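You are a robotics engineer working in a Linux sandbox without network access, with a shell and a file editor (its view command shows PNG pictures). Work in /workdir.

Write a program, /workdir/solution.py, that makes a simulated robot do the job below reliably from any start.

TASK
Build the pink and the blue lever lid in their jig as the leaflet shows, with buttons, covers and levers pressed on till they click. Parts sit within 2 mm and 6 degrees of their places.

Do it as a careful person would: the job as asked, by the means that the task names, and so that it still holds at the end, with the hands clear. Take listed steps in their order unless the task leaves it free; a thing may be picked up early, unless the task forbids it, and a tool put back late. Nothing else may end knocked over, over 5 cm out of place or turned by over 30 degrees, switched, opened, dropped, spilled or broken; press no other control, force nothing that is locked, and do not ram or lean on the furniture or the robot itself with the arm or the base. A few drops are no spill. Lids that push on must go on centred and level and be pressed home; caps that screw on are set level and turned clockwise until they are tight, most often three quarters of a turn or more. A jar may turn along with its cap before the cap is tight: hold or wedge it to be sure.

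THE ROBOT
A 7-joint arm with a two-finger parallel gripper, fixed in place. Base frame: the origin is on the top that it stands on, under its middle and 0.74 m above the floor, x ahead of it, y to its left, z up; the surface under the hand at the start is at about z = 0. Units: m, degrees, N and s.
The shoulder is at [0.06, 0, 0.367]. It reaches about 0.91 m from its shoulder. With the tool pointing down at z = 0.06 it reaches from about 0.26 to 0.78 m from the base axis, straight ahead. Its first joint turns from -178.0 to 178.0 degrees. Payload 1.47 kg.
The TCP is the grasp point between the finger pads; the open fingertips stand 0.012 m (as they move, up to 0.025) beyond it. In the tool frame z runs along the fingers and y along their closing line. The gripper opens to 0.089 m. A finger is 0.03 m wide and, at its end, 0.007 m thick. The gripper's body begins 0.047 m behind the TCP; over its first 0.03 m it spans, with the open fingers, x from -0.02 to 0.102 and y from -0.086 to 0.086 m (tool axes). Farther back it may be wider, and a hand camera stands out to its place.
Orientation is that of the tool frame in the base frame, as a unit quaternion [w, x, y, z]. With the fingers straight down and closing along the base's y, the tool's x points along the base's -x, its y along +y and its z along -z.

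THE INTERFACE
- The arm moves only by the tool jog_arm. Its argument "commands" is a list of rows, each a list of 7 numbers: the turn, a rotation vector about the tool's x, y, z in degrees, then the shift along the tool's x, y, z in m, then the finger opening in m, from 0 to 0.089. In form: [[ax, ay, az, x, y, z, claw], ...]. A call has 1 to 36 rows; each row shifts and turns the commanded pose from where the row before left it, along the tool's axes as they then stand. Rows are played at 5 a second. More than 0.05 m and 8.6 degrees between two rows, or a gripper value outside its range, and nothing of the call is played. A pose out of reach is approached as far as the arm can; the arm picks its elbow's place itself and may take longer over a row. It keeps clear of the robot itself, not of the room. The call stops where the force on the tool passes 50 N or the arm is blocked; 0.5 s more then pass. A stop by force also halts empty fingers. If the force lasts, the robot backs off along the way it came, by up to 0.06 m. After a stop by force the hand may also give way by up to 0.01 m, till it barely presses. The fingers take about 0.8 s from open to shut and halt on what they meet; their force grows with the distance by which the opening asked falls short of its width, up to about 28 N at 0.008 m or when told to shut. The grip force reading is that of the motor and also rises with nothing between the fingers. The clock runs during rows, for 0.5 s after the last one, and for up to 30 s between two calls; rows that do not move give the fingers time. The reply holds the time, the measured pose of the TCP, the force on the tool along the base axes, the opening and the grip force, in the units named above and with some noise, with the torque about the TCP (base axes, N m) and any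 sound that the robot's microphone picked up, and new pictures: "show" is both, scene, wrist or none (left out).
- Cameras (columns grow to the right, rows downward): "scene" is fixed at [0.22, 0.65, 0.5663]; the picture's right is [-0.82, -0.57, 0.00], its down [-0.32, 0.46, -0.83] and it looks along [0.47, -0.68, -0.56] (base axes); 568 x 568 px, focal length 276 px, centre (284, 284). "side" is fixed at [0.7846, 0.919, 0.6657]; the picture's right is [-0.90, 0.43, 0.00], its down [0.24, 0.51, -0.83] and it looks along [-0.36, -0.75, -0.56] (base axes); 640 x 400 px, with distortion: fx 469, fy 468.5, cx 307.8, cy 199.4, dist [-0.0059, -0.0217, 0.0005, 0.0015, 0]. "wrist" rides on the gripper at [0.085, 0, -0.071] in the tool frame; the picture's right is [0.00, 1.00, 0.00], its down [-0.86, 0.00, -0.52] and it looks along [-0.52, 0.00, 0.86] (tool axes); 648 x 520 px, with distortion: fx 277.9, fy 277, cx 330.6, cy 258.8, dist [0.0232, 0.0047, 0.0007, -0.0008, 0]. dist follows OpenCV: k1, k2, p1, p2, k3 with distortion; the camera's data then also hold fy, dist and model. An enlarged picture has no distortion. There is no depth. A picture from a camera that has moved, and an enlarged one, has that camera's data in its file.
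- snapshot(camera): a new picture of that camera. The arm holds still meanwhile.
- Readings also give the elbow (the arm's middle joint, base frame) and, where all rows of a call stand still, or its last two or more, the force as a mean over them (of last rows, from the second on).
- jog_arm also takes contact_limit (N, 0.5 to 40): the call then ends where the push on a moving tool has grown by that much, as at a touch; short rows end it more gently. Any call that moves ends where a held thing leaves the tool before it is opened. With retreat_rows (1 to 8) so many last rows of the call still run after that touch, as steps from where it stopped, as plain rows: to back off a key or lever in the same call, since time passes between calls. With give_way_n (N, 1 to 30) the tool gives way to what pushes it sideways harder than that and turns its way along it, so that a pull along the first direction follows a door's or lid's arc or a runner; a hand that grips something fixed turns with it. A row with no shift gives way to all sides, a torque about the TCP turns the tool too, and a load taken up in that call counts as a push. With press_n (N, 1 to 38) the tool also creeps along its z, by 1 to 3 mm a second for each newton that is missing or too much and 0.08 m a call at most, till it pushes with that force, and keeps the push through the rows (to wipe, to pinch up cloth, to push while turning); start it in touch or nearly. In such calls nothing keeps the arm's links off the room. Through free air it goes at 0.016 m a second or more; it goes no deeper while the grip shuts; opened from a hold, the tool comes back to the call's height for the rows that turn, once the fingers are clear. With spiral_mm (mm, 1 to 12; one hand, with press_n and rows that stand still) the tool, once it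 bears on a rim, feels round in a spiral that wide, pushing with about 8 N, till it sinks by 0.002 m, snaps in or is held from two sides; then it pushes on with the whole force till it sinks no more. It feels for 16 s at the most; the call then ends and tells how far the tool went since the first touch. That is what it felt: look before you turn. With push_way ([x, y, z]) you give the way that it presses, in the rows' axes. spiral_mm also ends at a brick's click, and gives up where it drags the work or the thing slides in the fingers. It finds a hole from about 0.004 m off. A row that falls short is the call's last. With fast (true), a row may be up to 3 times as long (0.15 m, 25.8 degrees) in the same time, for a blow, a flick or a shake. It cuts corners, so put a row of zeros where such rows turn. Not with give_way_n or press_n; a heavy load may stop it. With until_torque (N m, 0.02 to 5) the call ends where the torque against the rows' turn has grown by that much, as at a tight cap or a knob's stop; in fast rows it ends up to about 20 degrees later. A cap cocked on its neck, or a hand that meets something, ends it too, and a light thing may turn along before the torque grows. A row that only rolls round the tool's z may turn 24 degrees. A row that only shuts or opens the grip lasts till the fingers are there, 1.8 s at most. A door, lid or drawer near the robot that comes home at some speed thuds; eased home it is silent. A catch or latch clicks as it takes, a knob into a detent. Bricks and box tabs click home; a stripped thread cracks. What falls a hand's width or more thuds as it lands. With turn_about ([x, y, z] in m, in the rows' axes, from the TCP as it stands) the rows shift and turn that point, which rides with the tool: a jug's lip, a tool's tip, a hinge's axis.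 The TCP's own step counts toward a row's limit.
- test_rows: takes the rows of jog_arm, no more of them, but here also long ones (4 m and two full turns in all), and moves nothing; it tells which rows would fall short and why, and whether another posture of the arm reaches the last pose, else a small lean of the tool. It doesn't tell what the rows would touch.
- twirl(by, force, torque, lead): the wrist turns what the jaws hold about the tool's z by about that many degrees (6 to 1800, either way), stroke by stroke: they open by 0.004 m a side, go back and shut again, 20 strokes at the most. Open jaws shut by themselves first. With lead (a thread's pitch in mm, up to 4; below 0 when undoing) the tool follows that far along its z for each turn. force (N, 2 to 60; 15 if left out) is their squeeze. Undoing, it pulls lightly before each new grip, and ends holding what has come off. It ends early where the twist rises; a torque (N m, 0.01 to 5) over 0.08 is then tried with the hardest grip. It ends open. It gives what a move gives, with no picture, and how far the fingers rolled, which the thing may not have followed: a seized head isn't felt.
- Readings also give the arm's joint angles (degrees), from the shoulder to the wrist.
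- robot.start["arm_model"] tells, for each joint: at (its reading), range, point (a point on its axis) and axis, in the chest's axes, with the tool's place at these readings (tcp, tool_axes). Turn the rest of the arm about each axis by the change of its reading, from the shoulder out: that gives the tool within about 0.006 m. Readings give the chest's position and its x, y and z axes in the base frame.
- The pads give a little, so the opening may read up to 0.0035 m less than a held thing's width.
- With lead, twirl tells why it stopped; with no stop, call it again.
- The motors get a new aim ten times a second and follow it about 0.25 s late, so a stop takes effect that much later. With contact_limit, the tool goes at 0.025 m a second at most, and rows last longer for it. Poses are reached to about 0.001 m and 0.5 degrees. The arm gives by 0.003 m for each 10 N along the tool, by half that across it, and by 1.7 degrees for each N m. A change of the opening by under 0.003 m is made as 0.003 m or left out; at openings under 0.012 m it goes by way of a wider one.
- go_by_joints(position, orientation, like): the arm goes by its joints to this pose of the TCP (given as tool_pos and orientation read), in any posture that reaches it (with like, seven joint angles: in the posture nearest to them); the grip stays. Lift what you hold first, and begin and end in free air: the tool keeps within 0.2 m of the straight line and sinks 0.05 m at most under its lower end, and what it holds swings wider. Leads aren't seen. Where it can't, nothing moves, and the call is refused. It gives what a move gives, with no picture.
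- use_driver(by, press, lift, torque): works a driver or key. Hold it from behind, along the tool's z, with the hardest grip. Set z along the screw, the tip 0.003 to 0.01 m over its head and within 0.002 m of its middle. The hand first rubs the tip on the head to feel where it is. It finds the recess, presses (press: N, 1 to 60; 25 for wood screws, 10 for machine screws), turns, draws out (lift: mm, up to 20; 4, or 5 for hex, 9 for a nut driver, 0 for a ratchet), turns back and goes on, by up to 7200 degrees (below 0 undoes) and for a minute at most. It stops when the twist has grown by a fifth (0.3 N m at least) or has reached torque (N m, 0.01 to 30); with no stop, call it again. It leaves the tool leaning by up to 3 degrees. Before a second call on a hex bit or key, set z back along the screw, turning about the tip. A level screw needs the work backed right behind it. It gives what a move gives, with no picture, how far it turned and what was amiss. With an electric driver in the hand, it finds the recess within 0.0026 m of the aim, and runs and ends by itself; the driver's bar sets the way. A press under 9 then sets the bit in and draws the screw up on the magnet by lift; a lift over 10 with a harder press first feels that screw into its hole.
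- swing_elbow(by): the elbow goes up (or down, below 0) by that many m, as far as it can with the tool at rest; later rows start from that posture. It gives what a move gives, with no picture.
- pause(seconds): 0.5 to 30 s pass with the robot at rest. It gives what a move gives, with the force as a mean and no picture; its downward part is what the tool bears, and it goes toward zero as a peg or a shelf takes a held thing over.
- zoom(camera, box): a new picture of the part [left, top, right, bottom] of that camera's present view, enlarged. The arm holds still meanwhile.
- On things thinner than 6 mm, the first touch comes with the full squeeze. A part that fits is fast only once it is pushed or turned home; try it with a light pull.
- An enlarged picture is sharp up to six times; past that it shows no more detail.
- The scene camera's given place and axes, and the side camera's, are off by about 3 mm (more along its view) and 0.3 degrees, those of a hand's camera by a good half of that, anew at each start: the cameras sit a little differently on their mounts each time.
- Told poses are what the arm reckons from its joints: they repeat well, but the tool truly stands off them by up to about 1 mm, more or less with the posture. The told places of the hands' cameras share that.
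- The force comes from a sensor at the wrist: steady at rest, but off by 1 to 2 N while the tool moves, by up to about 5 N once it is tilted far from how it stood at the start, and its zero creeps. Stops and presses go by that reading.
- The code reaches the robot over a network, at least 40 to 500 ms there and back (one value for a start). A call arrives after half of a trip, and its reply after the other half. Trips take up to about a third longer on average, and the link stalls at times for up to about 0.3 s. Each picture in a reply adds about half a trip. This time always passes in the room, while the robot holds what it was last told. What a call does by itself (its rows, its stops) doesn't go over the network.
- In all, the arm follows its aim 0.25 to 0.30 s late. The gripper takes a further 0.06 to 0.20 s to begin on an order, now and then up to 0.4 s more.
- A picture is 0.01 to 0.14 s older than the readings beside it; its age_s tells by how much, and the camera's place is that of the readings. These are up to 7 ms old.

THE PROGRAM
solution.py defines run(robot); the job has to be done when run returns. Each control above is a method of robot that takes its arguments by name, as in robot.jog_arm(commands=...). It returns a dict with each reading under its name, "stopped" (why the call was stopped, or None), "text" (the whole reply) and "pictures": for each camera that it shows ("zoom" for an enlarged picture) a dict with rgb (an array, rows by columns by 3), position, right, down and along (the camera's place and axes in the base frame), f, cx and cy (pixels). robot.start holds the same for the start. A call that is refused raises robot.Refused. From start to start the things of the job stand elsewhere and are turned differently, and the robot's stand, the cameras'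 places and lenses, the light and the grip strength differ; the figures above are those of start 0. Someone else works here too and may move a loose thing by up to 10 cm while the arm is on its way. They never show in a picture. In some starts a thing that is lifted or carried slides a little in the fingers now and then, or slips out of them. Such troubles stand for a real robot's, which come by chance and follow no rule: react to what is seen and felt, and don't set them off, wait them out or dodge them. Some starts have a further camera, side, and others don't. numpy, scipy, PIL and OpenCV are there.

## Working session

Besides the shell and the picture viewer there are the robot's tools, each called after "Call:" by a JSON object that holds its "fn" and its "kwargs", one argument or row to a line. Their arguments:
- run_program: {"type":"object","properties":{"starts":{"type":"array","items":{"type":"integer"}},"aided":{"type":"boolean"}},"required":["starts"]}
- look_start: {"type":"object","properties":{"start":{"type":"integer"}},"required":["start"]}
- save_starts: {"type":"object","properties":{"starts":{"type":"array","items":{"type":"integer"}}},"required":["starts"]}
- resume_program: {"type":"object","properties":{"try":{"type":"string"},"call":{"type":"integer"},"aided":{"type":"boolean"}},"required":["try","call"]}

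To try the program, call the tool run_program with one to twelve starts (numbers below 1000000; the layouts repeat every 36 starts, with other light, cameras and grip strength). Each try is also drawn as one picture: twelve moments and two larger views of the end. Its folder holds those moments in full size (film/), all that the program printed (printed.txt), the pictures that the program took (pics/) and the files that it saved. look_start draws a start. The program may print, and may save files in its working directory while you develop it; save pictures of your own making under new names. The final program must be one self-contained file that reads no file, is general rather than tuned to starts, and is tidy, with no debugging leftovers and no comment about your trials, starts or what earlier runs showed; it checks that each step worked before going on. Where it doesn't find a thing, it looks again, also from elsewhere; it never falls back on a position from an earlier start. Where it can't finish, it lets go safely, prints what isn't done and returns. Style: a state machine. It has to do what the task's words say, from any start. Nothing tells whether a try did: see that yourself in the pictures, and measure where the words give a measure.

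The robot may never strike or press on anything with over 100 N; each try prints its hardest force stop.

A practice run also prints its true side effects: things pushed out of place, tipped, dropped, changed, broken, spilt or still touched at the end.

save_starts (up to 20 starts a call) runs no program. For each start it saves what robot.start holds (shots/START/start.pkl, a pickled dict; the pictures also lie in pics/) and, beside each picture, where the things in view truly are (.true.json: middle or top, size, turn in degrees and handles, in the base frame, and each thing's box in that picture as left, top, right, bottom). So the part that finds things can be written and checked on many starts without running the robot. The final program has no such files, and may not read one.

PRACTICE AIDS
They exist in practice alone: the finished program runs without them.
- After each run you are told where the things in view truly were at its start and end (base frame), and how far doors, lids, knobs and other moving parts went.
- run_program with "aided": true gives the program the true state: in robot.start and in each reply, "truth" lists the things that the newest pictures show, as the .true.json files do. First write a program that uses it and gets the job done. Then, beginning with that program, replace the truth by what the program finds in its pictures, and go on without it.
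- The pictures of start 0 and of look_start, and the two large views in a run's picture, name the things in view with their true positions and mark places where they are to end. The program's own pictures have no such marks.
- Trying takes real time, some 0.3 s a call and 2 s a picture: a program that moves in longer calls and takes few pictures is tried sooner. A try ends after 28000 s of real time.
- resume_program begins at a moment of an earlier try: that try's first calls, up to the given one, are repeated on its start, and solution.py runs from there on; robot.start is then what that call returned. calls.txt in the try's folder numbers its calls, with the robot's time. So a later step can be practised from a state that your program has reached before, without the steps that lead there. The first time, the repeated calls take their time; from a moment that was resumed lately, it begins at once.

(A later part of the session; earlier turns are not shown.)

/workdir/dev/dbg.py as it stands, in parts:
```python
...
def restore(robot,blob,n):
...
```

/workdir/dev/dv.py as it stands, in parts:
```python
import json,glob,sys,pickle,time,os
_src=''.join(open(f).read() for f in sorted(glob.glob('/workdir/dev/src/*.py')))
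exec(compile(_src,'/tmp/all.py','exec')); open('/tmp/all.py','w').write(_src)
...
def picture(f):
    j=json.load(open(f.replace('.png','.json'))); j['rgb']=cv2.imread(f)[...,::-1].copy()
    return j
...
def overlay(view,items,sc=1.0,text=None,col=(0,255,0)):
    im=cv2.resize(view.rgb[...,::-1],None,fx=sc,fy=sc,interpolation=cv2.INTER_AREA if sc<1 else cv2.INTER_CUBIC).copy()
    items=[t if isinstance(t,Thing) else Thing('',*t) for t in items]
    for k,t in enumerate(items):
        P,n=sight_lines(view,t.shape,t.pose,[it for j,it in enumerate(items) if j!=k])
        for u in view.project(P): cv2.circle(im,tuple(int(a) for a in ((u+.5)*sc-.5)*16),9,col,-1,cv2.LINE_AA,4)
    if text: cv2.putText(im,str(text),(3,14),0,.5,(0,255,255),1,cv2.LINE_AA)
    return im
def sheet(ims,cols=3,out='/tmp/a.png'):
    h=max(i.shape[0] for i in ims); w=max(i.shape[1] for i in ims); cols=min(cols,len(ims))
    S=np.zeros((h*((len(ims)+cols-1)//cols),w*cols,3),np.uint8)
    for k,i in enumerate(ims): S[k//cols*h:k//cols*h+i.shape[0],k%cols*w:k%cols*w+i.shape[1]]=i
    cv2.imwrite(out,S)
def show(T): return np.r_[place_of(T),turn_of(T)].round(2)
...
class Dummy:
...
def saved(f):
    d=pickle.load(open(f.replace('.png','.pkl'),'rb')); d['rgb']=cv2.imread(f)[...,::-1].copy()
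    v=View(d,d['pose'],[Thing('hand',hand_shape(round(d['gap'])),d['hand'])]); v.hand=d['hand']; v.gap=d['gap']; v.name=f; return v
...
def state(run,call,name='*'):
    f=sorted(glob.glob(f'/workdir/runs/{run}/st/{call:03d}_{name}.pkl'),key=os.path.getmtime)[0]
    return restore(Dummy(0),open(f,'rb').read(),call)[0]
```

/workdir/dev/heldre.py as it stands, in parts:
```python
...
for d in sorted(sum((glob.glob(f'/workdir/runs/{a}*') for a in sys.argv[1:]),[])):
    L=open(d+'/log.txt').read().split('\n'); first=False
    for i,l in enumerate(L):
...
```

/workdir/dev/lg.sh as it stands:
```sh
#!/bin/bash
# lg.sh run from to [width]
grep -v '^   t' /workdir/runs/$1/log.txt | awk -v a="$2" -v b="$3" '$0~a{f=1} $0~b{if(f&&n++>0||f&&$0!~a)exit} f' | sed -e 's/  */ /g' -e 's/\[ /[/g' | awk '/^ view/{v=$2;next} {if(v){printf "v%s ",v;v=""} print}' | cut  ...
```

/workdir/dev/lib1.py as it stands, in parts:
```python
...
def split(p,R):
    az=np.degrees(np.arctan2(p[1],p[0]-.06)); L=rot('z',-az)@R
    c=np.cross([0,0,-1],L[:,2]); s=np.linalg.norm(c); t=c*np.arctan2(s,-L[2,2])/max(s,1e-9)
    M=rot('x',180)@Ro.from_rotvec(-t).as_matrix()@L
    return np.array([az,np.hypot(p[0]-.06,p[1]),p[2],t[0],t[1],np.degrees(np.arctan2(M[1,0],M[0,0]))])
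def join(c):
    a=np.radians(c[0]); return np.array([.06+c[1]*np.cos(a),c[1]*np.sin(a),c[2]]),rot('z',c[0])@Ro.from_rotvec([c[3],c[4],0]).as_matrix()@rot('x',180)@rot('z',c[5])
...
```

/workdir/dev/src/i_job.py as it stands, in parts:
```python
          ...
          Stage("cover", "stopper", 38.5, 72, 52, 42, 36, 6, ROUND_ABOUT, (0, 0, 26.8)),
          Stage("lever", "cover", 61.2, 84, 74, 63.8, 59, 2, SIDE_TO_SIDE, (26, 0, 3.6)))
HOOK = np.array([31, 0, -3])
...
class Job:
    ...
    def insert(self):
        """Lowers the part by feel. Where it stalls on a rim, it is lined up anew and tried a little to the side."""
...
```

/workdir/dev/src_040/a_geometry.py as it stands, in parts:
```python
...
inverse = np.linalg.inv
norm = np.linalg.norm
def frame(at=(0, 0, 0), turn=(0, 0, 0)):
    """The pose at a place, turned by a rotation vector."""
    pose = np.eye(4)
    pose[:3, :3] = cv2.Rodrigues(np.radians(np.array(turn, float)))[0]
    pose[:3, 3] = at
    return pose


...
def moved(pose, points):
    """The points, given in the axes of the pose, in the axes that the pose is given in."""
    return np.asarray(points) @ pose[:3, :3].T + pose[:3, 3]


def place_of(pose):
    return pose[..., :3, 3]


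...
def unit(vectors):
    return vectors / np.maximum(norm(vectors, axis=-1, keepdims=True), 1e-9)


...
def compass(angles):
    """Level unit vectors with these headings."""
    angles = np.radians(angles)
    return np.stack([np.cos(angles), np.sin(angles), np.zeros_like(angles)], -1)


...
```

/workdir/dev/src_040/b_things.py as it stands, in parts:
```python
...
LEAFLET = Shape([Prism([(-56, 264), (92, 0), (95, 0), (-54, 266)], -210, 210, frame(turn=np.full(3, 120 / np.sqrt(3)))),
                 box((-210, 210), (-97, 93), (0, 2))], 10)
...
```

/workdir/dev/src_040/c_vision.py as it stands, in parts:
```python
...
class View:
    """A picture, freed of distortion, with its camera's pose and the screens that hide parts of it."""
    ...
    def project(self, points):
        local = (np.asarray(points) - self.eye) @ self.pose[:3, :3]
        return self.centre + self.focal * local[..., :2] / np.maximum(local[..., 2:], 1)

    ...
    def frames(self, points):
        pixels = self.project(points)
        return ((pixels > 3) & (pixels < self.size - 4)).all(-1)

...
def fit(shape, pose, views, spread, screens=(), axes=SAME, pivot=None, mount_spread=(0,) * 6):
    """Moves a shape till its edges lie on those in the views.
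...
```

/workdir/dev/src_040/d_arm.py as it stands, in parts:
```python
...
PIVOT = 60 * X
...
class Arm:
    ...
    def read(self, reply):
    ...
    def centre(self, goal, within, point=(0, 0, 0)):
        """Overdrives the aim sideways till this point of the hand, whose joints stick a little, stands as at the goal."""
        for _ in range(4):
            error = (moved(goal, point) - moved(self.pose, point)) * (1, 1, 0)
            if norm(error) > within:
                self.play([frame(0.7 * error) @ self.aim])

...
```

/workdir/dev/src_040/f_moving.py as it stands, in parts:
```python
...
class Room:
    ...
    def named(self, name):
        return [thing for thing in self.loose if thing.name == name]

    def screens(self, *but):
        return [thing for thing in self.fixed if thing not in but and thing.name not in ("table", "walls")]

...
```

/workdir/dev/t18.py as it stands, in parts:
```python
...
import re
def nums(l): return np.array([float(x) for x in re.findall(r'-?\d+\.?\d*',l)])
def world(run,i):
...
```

```bash
cd /workdir/dev; sed -i 's/(26, 0, 3.6)/(27, 0, 3.6)/' src/i_job.py; cat > /tmp/t1.py <<'E'
import sys; sys.path.insert(0,'/workdir/dev')
from dv import *
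import dv,re
ims={}
up = unit(np.array([0, -149, 266]))
for run in sorted(glob.glob('/workdir/runs/0[234]*_start*')):
    n=int(run.split('start')[1])%36
    if n<18: continue
    try: l=next(l for l in open(run+'/log.txt') if l.startswith('leaflet'))
    except Exception: continue
    v=[float(x) for x in re.findall(r'-?\d+\.?\d*',l)]; pose=frame(v[:3],v[3:6])
    c=moved(pose,[Y*95+X*x+up*s for x,s in ((210,305),(-210,305),(-210,0),(210,0))])
    for cam in ('scene','side','wrist'):
        f=f'{run}/pics/000_{cam}.png'
        if not os.path.exists(f): continue
        view=View(picture(f)); p=np.float32(view.project(c))
        if not view.frames(c).all() or (view.eye-place_of(pose))@pose[:3,1]<150: continue
        area=cv2.contourArea(p)
        if area>ims.get(n,(0,))[0]:
            im=cv2.warpPerspective(view.rgb[...,::-1],cv2.getPerspectiveTransform(p,np.float32([(0,0),(300,0),(300,218),(0,218)])),(300,218),flags=cv2.INTER_CUBIC).copy()
            cv2.putText(im,str(n),(3,14),0,.5,(0,0,255),1); ims[n]=(area,im)
sheet([ims[n][1] for n in sorted(ims)],5)
E
python3 /tmp/t1.py
```

```text
(no output)
```

View /tmp/a.png

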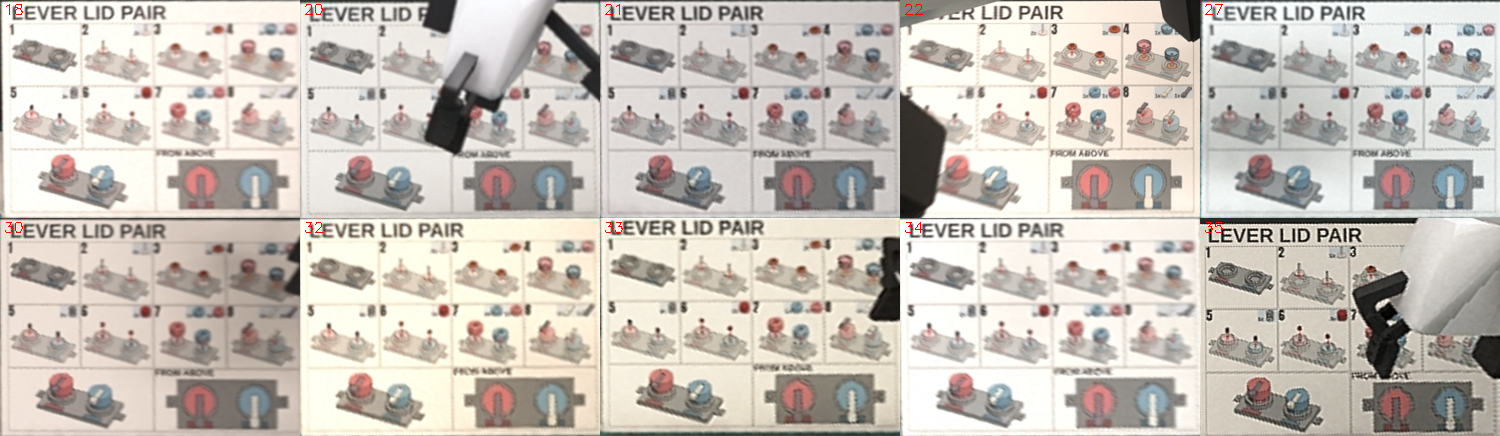

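```bash
cd /workdir/dev; cat > slips2.py <<'E'
from dv import *
import re
f=lambda s:[float(x) for x in re.findall(r'-?\d+\.?\d*',s)]
for run in sorted(sum((glob.glob(f'/workdir/runs/{a}*_start*') for a in sys.argv[1:]),[])):
    try: L=open(run+'/log.txt').read().splitlines()
    except Exception: continue
    jl=[l for l in L if l.startswith('jig')]
    if not jl: continue
    v=f(jl[-1]); B=inverse(frame(v[:3],v[3:6])); st=''; g=None
    def at(l):
        t,az,r,z=f(l)[:4]; return t,moved(B,PIVOT+compass(az)*r+Z*z).round()
    for i,l in enumerate(L):
        if l.startswith('STATE'): st=' '.join(l.split()[1:4])
        if l.startswith('grasped'): g=at(L[i-1])
        if l.startswith('   t') and 'left the' in l or l.startswith('TROUBLE') and ('slipped' in l or 'shifted' in l or 'not in its' in l):
            k=max(k for k in range(i+1) if L[k].startswith('   t')); t,p=at(L[k])
            print(run[14:],st,'after %.1f s'%(t-g[0]),g[1],p,'' if k==i else l[8:30])
E
python3 slips2.py 02 030 035 036 037 040 | sed -e 's/  */ /g' -e 's/\[ /[/g' -e 's/\. / /g'
```

```text
023_start1 set_down lever blue after 9.5 s [-327 -179 37.] [-393 -207 36.] it slipped out of the 
023_start1 insert lever blue after 9.5 s [-454 -235 34.] [-53 45 110.] 
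024_start11 line_up seal pink after 4.5 s [-56 -68 30.] [55 -0 102.] it has shifted in the 
025_start13 set_down seal blue after 2.5 s [428 -38 34.] [383 -8 81.] 
025_start13 grasp stopper blue after 1.1 s [-120 -125 34.] [-120 -125 94.] 
026_start20 carry spring pink after 4.0 s [-144 -82 30.] [32 -26 104.] 
026_start20 line_up spring blue after 6.9 s [-82 -153 34.] [-56 -1 106.] it slipped out of the 
026_start20 set_down spring blue after 26.2 s [-2 -107 33.] [-3 -107 38.] it slipped out of the 
029_start20 carry lever pink after 5.2 s [330 -232 27.] [90 8 125.] 
030_start27 carry button blue after 4.6 s [193 -132 28.] [-54 -3 100.] 
030_start29 carry stopper pink after 4.9 s [178 -67 34.] [91 -20 107.] 
030_start30 carry spring blue after 3.9 s [253 84 31.] [13 -9 107.] 
035_start33 carry seal blue after 3.6 s [-266 20 29.] [-213 -4 104.] 
036_start36 carry spring blue after 3.9 s [186 -115 31.] [111 -70 108.] 
036_start43 carry cover pink after 5.2 s [314 -298 30.] [216 -161 162.] 
037_start41 carry button pink after 3.9 s [-454 -152 28.] [-156 -204 100.] 
040_start48 carry lever blue after 3.4 s [-374 -209 28.] [-366 -164 110.] 
040_start50 carry lever pink after 4.5 s [181 -68 28.] [138 -43 117.] 
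040_start53 carry spring blue after 5.3 s [-310 -291 31.] [1 -101 103.] 
```

```bash
cd /workdir/dev; ./lg.sh 040_start52 'STATE choose lever blue' 'STATE carry' 200 | head -30; grep -h '^leaflet' /workdir/runs/0[234]*/log.txt | awk '{printf "%.2f\n",$NF}' | sort -n | uniq -c | tr '\n' ' ' | sed 's/  */ /g'
```

```text
STATE choose lever blue 819 s call 400
STATE inspect lever blue 820 s call 400
v61  seen lever pale [750.1 68.6 4.1 -0.9 -6.9 -39.5] (1133, 0.9, 0.96, 0.27) w2.6; doubts [694. 109.] [721. 100.]
v62  stereo [752.9 74. 15.1 -83. 29.4 -31. ] 0.40; [22. 18. 18. 28. 37. 36. 30. 40. 39. 19. 26. 26.]
STATE choose lever blue 830 s call 408
TROUBLE the hand cannot get at it
STATE recover lever blue 832 s call 408
STATE choose lever blue 833 s call 409
plan lever [227.4 114. 2.8 3.4 2.9 -108.9] [31.9 192.1 30.1 -8.8 10.9 39.1] open 21 cost 23.4 False
STATE approach lever blue 836 s call 409
v63  seen lever pale [229. 114.6 8.7 7.9 2.3 -110. ] (580, 0.97, 0.64, 0.64) w1.0; doubts
v64  stereo [229.5 115.4 9.6 9.3 0.7 -110.2] 0.66; [32. 66. 66. 16. 19. 20. 16. 19. 19. 25. 45. 41.]
plan lever [229.5 115.4 9.6 9.3 0.7 -110.2] [32. 194.3 36.4 -8.5 11.1 37.3] open 28 cost 18.3 False
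STATE grasp lever blue 849 s call 420
grasped 14.0 [-0. 0.2 0.1 0.2 0. -0.1]
STATE set_down lever blue 853 s call 424
 way Turnover(lean=np.float64(-20.888101857895293), roll=0, tilt=0, cost=0)
v65  seen lever pale [219.6 280.6 2.9 -1.2 -3.9 -29.3] (1149, 0.96, 1.0, 0.84) w3.2; doubts
v66  stereo [219.7 280.5 1.8 -1.3 -4.9 -29.2] 0.69; [69. 67. 67. 21. 28. 32. 20. 29. 28. 55. 56. 55.]
STATE choose lever blue 867 s call 437
plan lever [219.7 280.5 1.8 -1.3 -4.9 -29.2] [65.2 323.7 27. 0. 0. -94.4] open 31.8 cost 1.2 True
STATE approach lever blue 867 s call 437
v67  seen lever pale [219. 280.4 2.3 -2.1 -4.6 -29.2] (977, 0.96, 1.0, 0.79) w3.7; doubts
v68  stereo [219.1 280.3 2.6 -1.4 -5. -29.2] 0.73; [73. 70. 69. 18. 23. 24. 19. 13. 22. 47. 48. 47.]
plan lever [219.1 280.3 2.6 -1.4 -5. -29.2] [65.3 323.3 27.5 0. 0. -94.5] open 31.8 cost 1.0 True
STATE grasp lever blue 874 s call 446
grasped 18.1 [0.2 -0.3 0.1 -0. -0.1 -0. ]
 2 0.39 3 0.42 1 0.43 1 0.45 5 0.46 1 0.47 3 0.48 1 0.49 4 0.50 3 0.52 1 0.53 5 0.54 4 0.55 4 0.57 5 0.58 3 0.59 5 0.60 4 0.61 6 0.62 2 0.63 1 0.64 3 0.65 6 0.66 1 0.67 1 0.70 1 0.72 
```

```bash
cd /workdir/dev; grep 'seen.*lever pale \[ *7[45]' /workdir/runs/040_start52/log.txt | sed 's/  */ /g' | cut -c1-260; grep -n 'leaflet' /workdir/runs/040_start52/log.txt; cat > /tmp/t1.py <<'E'
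import sys; sys.path.insert(0,'/workdir/dev')
from dv import *
j=state('040_start52',408,'choose')
ims=[overlay(saved(f'/workdir/runs/040_start52/v0{n}.png'),[j.scout.leaflet,*j.room.named('lever')]) for n in (61,62)]
sheet(ims)
print(show(j.scout.leaflet.pose))
E
python3 /tmp/t1.py
```

```text
 seen lever pale [747. 71.4 3.2 5.8 -2. 141. ] (1224, 0.92, 0.97, 0.16) w1.6; lever pale [692. 112. 3.9 6.5 -2.8 134.1] (616, 0.99, 0.52, 0.33) w0.2; valve pale [727.3 296.1 0. 0. 0. 0. ] (944, 0.94, 1.0, 0.68) w1.3 (old); lever pale [659.6 142.7 2. 6.9 -2.1 1
 seen lever pale [750.1 68.6 4.1 -0.9 -6.9 -39.5] (1133, 0.9, 0.96, 0.27) w2.6; doubts [694. 109.] [721. 100.]
3:leaflet [551.1 -51.3   0.    0.    0.   45. ] 0.4242167773442185
[552.3 -55.3   0.    0.    0.   44.9]
```

View /tmp/a.png

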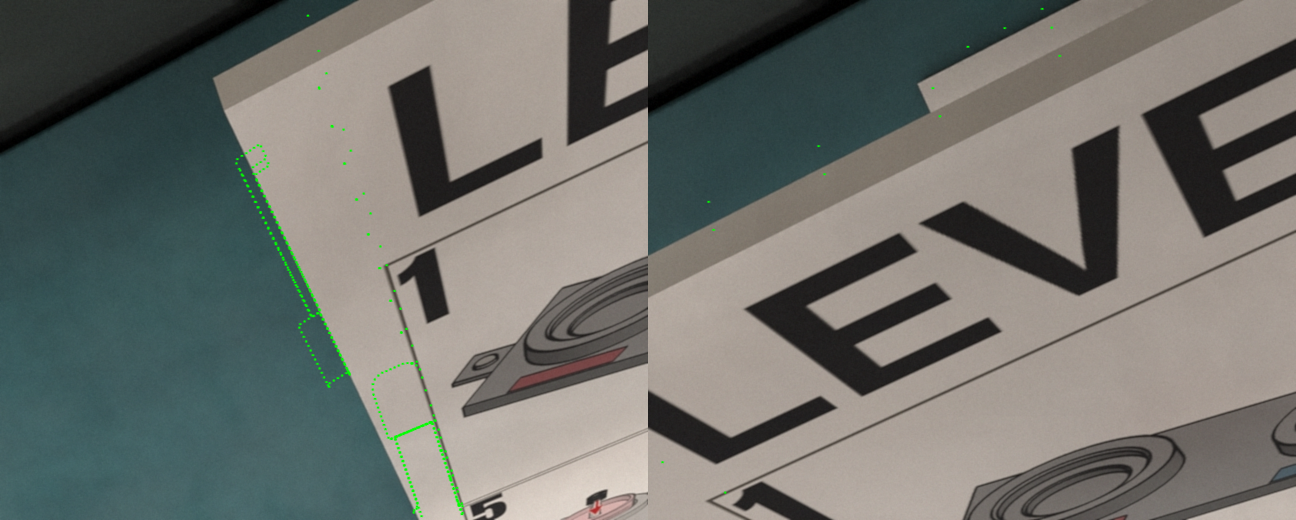

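```bash
cd /workdir/dev; cat > leaf.py <<'E'
from dv import *
import dv,re
TRUE={47:(558,-119,-135),48:(523,-142,-137),49:(568,53,-133),50:(575,158,-89),51:(593,-155,-135),52:(558,-49,-135),53:(593,-225,-135),54:(682,-119,-134),55:(593,-155,-135),56:(519,-142,-133),57:(522,-225,-135),58:(664,-84,-135)}
def err(n,pose):
    x,y,a=TRUE[n]; return show(inverse(frame((x,y,0),Z*(a+180)))@pose)[[0,1,5]].round(1)
if __name__=='__main__':
  for n in TRUE:
    run=f'/workdir/runs/040_start{n}'
    out=[]
    for f in (run+'/st/000_find_jig.pkl',sorted(glob.glob(run+'/st/*_survey.pkl'))[0],sorted(glob.glob(run+'/st/*_choose.pkl'))[0],sorted(glob.glob(run+'/st/*_choose.pkl'))[-1]):
        j=restore(Dummy(0),open(f,'rb').read(),0)[0]; out.append((err(n,j.scout.leaflet.pose),j.scout.leaflet.margin))
    print(n,*[f'{e} m{m}' for e,m in out], os.path.exists(run+'/pics/000_side.png'))
E
python3 leaf.py | sed -e 's/  */ /g' -e 's/\[ /[/g'
```

```text
47 [0.3 -3.5 0.2] m8 [0.3 -3.5 0.2] m8 [0. 2. -0.2] m2 [0. -1.2 -0.2] m2 True
48 [-0.3 -0.9 0.2] m8 [-0.3 -0.9 0.2] m8 [-2. -0.2 0.1] m2 [-0.6 -0.7 0. ] m2 True
49 [-0.4 -4.6 0.1] m8 [-0.4 -4.6 0.1] m8 [0. -2.9 -0. ] m2 [-0.1 2. 0.2] m2 True
50 [1.6 -3.6 -0.1] m8 [1.6 -3.6 -0.1] m8 [0.4 0.3 -0.2] m2 [0.4 -0.4 -0.2] m2 True
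51 [1.8 0.4 0.1] m8 [1.8 0.4 0.1] m8 [0.6 -1.2 0.3] m2 [0.6 0.7 0.2] m2 True
52 [-6.5 3.2 0. ] m8 [-6.5 3.2 0. ] m8 [-8.4 4.5 -0.2] m2 [-8.5 -0.5 -0.1] m2 True
53 [-0.9 0.6 0. ] m8 [-0.9 0.6 0. ] m8 [-0.1 0.9 0.2] m2 [-0.2 0.2 0. ] m2 True
54 [-0.5 0.7 0.3] m8 [-0.5 0.7 0.3] m8 [-0.8 -1. 0.2] m2 [-0.8 -1. 0.2] m2 True
55 [1.7 -2.6 -0.1] m8 [1.7 -2.6 -0.1] m8 [0.2 -0.1 0.2] m2 [0.2 -0.1 0.2] m2 True
56 [-0.4 1.1 -0.7] m8 [-0.4 1.1 -0.7] m8 [0.3 3. -0. ] m2 [0.3 3. -0. ] m2 True
57 [-0.2 2.2 -0. ] m8 [-0.2 2.2 -0. ] m8 [-4.4 -2.2 -0.2] m2 [-0.8 -1.5 -0.3] m2 True
58 [1.2 0.4 -0.2] m8 [1.2 0.4 -0.2] m8 [0.1 -0. -0.2] m2 [1.3 -1.5 -0.2] m2 True
```

```bash
cd /workdir/dev; cat > falses.py <<'E'
from dv import *
import re,collections
pat=re.compile(r'(\w+) (\w+) \[([^\]]*)\] \((-?\d+), ([\d.]+), ([\d.]+), ([\d.]+)\) w([\d.]+)')
S=collections.defaultdict(list)
for run in sorted(sum((glob.glob(f'/workdir/runs/{a}*_start*') for a in sys.argv[1:]),[])):
    rows=[]; v=0; G=[]; lf=None
    for l in open(run+'/log.txt'):
        if l.startswith('   view'): v=int(l.split()[1])
        if l.startswith('leaflet'): w=[float(x) for x in re.findall(r'-?\d+\.?\d*',l)]; lf=inverse(frame(w[:3],w[3:6]))
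        if l.startswith('  seen'):
            for m in pat.finditer(l): rows.append((m[1],np.array(m[3].split(),float),*map(float,m.groups()[3:]),v))
    for name,p,area,share,shown,sup,w,v in rows:
        if name in('jig',): continue
        real=any(n==name and norm(q[:2]-p[:2])<14 and s>(.33 if name in('spring','rest') else .48) and sh>.75 for n,q,_,_,sh,s,_,_ in rows)
        if w>.5:
            if real: S[name].append(sup)
            else: print(run[14:],'v%d'%v,name,p[:3],moved(lf,p[:3])[:2].round(),share,shown,sup,w)
for k,v in S.items(): print(k,len(v),np.percentile(v,[0,1,5,25,50]))
E
python3 falses.py 030 035 036 040 | sed -e 's/  */ /g' -e 's/\[ /[/g' | cut -c1-120
```

```text
030_start30 v43 spring [613.8 42.2 5.8] [158. 123.] 0.51 1.0 0.27 1.4
030_start30 v44 spring [610.9 50.2 -0. ] [161. 131.] 0.53 1.0 0.22 4.0
030_start30 v46 spring [611.5 49.7 0. ] [162. 130.] 0.51 1.0 0.31 1.7
030_start30 v47 spring [604.4 55.1 5.8] [160. 139.] 0.63 1.0 0.3 4.0
030_start30 v48 spring [611.2 50.2 -0. ] [162. 131.] 0.73 1.0 0.26 4.0
030_start30 v50 spring [611.9 50.4 -0. ] [162. 131.] 0.63 1.0 0.22 4.0
030_start30 v51 spring [603.9 54.5 5.8] [160. 139.] 0.6 1.0 0.29 4.0
030_start30 v52 spring [609.6 51.3 -0. ] [161. 133.] 0.56 1.0 0.25 4.0
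030_start30 v54 spring [611.4 51.5 -0. ] [163. 132.] 0.7 1.0 0.23 4.0
030_start30 v56 spring [609.3 51. -0. ] [161. 133.] 0.61 1.0 0.27 4.0
030_start30 v57 spring [604.3 54.7 5.8] [160. 139.] 0.63 1.0 0.27 4.0
030_start30 v58 spring [611.4 50.1 -0. ] [162. 131.] 0.72 1.0 0.24 4.0
030_start30 v60 spring [611. 50.3 -0. ] [162. 131.] 0.6 1.0 0.23 4.0
030_start30 v61 spring [604.3 55.2 5.8] [160. 139.] 0.58 1.0 0.31 4.0
030_start30 v62 spring [611.5 51.3 -0. ] [163. 132.] 0.7 1.0 0.22 4.0
030_start30 v64 spring [611.8 50.6 -0. ] [162. 131.] 0.64 1.0 0.22 4.0
030_start30 v65 spring [602.9 55.3 5.8] [159. 140.] 0.52 1.0 0.3 4.0
030_start30 v66 spring [609.7 51.2 -0. ] [161. 133.] 0.64 1.0 0.27 4.0
030_start30 v67 spring [616.9 45.9 5.8] [163. 124.] 0.62 1.0 0.3 4.0
030_start30 v68 spring [611.1 50.1 -0. ] [162. 131.] 0.71 1.0 0.27 4.0
030_start30 v70 spring [609.1 50.9 -0. ] [161. 133.] 0.62 1.0 0.28 4.0
030_start30 v71 spring [618.1 47.4 5.8] [165. 124.] 0.56 1.0 0.27 4.0
030_start30 v72 spring [609.4 51.2 -0. ] [161. 133.] 0.57 1.0 0.24 4.0
030_start30 v74 spring [611.4 51.6 -0. ] [163. 132.] 0.69 1.0 0.26 4.0
030_start30 v76 spring [609.1 51.2 -0. ] [161. 133.] 0.59 1.0 0.26 4.0
030_start30 v77 spring [616.5 44.9 5.8] [162. 123.] 0.6 1.0 0.29 4.0
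030_start30 v78 spring [611.3 51.5 -0. ] [163. 132.] 0.72 1.0 0.23 4.0
030_start30 v80 spring [609.1 51.3 -0. ] [161. 133.] 0.61 1.0 0.27 4.0
036_start39 v16 button [545.5 32.9 7. ] [22. 215.] 0.41 0.97 0.17 3.0
036_start43 v57 cover [515.7 0.2 -0. ] [158. 162.] 0.89 1.0 0.42 2.3
036_start43 v59 cover [515.8 -0.1 0. ] [158. 161.] 0.86 1.0 0.42 3.6
036_start44 v33 button [248.1 611.8 7. ] [387. 322.] 0.96 0.95 0.2 3.4
036_start46 v69 rest [224.3 -69. 0. ] [-301. 178.] 0.86 0.57 0.31 0.7
040_start48 v72 spring [276.4 -189.3 -0. ] [-212. 135.] 0.38 0.79 0.24 2.0
040_start49 v20 rest [225.3 -68.8 0. ] [-322. 173.] 0.86 1.0 0.25 1.9
040_start51 v21 button [578.2 46. 7. ] [130. 152.] 0.36 0.66 0.2 1.0
040_start52 v13 lever [747. 71.4 3.2] [225. -52.] 0.92 0.97 0.16 1.6
040_start52 v61 lever [750.1 68.6 4.1] [225. -56.] 0.9 0.96 0.27 2.6
040_start52 v63 lever [229. 114.6 8.7] [-110. 345.] 0.97 0.64 0.64 1.0
stopper 251 [0.4 0.5 0.5 0.6 0.6]
cover 237 [0.3 0.4 0.5 0.6 0.6]
rest 185 [0.3 0.3 0.4 0.4 0.5]
seal 254 [0.5 0.5 0.5 0.6 0.6]
valve 209 [0.5 0.5 0.6 0.6 0.7]
button 277 [0.4 0.4 0.6 0.7 0.8]
spring 276 [0.2 0.3 0.4 0.4 0.5]
lever 269 [0.4 0.5 0.5 0.6 0.7]
```

```bash
cd /workdir/dev; cat > leaf2.py <<'E'
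from leaf import *
from copy import copy
def masked(view):
    m=View(dict(rgb=np.dstack([view.covered*60]*3),f=view.focal,cx=view.centre[0]+.5,cy=view.centre[1]+.5),view.pose,view.screens); return m
for n in map(int,sys.argv[1:]):
    run=f'/workdir/runs/040_start{n}'
    j=restore(Dummy(0),open(sorted(glob.glob(run+'/st/*_survey.pkl'))[0],'rb').read(),0)[0]
    L=open(run+'/log.txt').read().splitlines(); vs=[int(L[i-1].split()[1]) for i,l in enumerate(L) if l.startswith('  seen') and L[i-1].startswith('   view')]
    pose=j.scout.leaflet.pose; out=[]
    for v in vs[:22]:
        view=saved(f'{run}/v{v:03d}.png')
        f=fit(LEAFLET,pose,[masked(view)],(7,5,0,0,0,.8),j.room.screens(j.scout.leaflet),axes=pose)
        if f.seen*view.bench_scale*f.support>100: out.append(f'v{v} {err(n,f.pose)} {f.support:.2f} {f.seen*view.bench_scale*f.support:.0f};')
    print(n,err(n,pose),*out)
E
(python3 leaf2.py 47 48 49 50 51 52 >/tmp/o1 & python3 leaf2.py 53 54 55 56 57 58 > /tmp/o2; wait); cat /tmp/o1 /tmp/o2 | sed -e 's/  */ /g' -e 's/\[ /[/g' | cut -c1-420
```

```text
47 [0.3 -3.5 0.2] v7 [0.2 0.1 -0.2] 0.90 375; v10 [0.3 -0.3 -0.3] 0.92 162; v12 [-1.8 2.1 -0.3] 0.42 496; v14 [0.9 2.5 -0.2] 0.54 481; v19 [0.8 3.1 -0.4] 0.83 1139; v21 [0.4 1.5 -0.2] 0.92 322;
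48 [-0.3 -0.9 0.2] v1 [-0.3 -1. 0.1] 0.93 268; v7 [-0.3 1.5 0.1] 0.56 442; v9 [-0.3 -1.9 0.2] 0.93 119; v10 [-0.3 -2.3 0.1] 0.92 320; v11 [-2.4 -1.3 0.1] 0.43 329; v19 [-1.3 -0. 0.1] 0.34 314; v20 [-0.3 0.4 0.1] 0.91 626; v25 [0. -0.8 0.2] 0.50 291;
49 [-0.4 -4.6 0.1] v1 [0.9 0.3 0. ] 0.92 395; v9 [-3.9 0.1 0. ] 0.91 216; v11 [-4.4 -3.6 0.3] 0.63 161; v13 [-0.9 -5.2 0.1] 0.37 403; v15 [1.8 2. 0.1] 0.61 1003; v16 [1.8 -0.3 0.1] 0.58 325; v20 [-0.4 1.6 0.1] 0.92 139; v29 [-0.7 -4.6 0.2] 0.30 569;
50 [1.6 -3.6 -0.1] v1 [1.6 -4.1 -0.1] 0.92 192; v5 [0.8 1.1 -0.3] 0.90 302; v9 [1.7 -0. -0.3] 0.92 444; v11 [0.2 -0.3 -0.3] 0.68 933; v14 [0.9 0. -0.3] 0.45 645; v18 [-1.4 -1.6 -0.4] 0.64 373; v19 [1.6 -0.1 -0.2] 0.92 541; v22 [-0.4 -0.5 -0.3] 0.87 277; v25 [1.7 -0.1 -0.2] 0.94 479;
51 [1.8 0.4 0.1] v1 [1.8 2.2 0. ] 0.90 188; v5 [1.8 -0. 0.1] 0.93 148; v11 [-0.2 2.2 -0.1] 0.53 655; v13 [1.8 -0.3 0.3] 0.59 855; v14 [1.8 -0.1 0. ] 0.92 349; v17 [-0.8 1.4 -0. ] 0.60 276; v21 [1.8 0.5 0.2] 0.93 255; v24 [1.8 1. 0.2] 0.93 567; v33 [1.8 0.1 0.2] 0.84 355;
52 [-6.5 3.2 0. ] v1 [-6.5 -2.4 0.1] 0.92 221; v5 [2. 2. -0.] 0.93 325; v7 [-6.5 1.6 -0. ] 0.93 277; v11 [-0.2 3.8 -0.1] 0.37 174; v13 [0.9 4.9 0. ] 0.82 447; v33 [-6.5 0.4 -0.1] 0.93 198;
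53 [-0.9 0.6 0. ] v7 [-0.9 -0.5 0.1] 0.93 325; v8 [0.5 0.5 0.1] 0.49 300; v10 [-1.9 1.7 -0. ] 0.52 482; v13 [-0.8 0.3 0.2] 0.79 691; v14 [1. 2.2 0. ] 0.49 896; v19 [-0.9 1.4 0. ] 0.94 220;
54 [-0.5 0.7 0.3] v1 [-0.5 0.5 0.1] 0.92 280; v5 [-3. -1.4 0.2] 0.91 246; v14 [0.3 0.2 0.2] 0.62 1033; v16 [-0.2 3.2 -0. ] 0.35 154;
55 [1.7 -2.6 -0.1] v10 [0.4 -5.6 -0.4] 0.47 118; v11 [-0. 2.6 0.2] 0.84 773; v12 [-0.5 0.5 -0.3] 0.86 197; v17 [2.1 1.5 0.1] 0.50 715; v20 [0.9 -2.6 0. ] 0.57 226;
56 [-0.4 1.1 -0.7] v1 [-0.4 0.8 -0.5] 0.88 126; v9 [-0.4 1.1 -0.2] 0.91 190; v11 [0.3 1.6 -0.5] 0.38 226; v15 [1. 4.4 -0.2] 0.36 317; v19 [-0.4 -0.8 -0.2] 0.89 310;
57 [-0.2 2.2 -0. ] v1 [-0.2 -0.3 0.1] 0.90 130; v12 [-0.9 -0.8 -0. ] 0.53 243; v14 [-5. -0.7 -0.2] 0.91 671;
58 [1.2 0.4 -0.2] v1 [1.2 1.5 -0.2] 0.93 119; v7 [1.2 -1.5 -0.2] 0.92 322; v8 [1.2 -1.5 -0.1] 0.91 298; v9 [1.5 0.7 -0.2] 0.88 266; v10 [1.2 0.6 -0.3] 0.93 235; v16 [1.8 3. -0.2] 0.87 493; v17 [1.2 2.6 -0.1] 0.93 473; v19 [-1. 0.9 -0.1] 0.72 1276; v21 [-0.3 0.4 -0.2] 0.52 141; v24 [2. 0.3 -0.2] 0.40 510;
```

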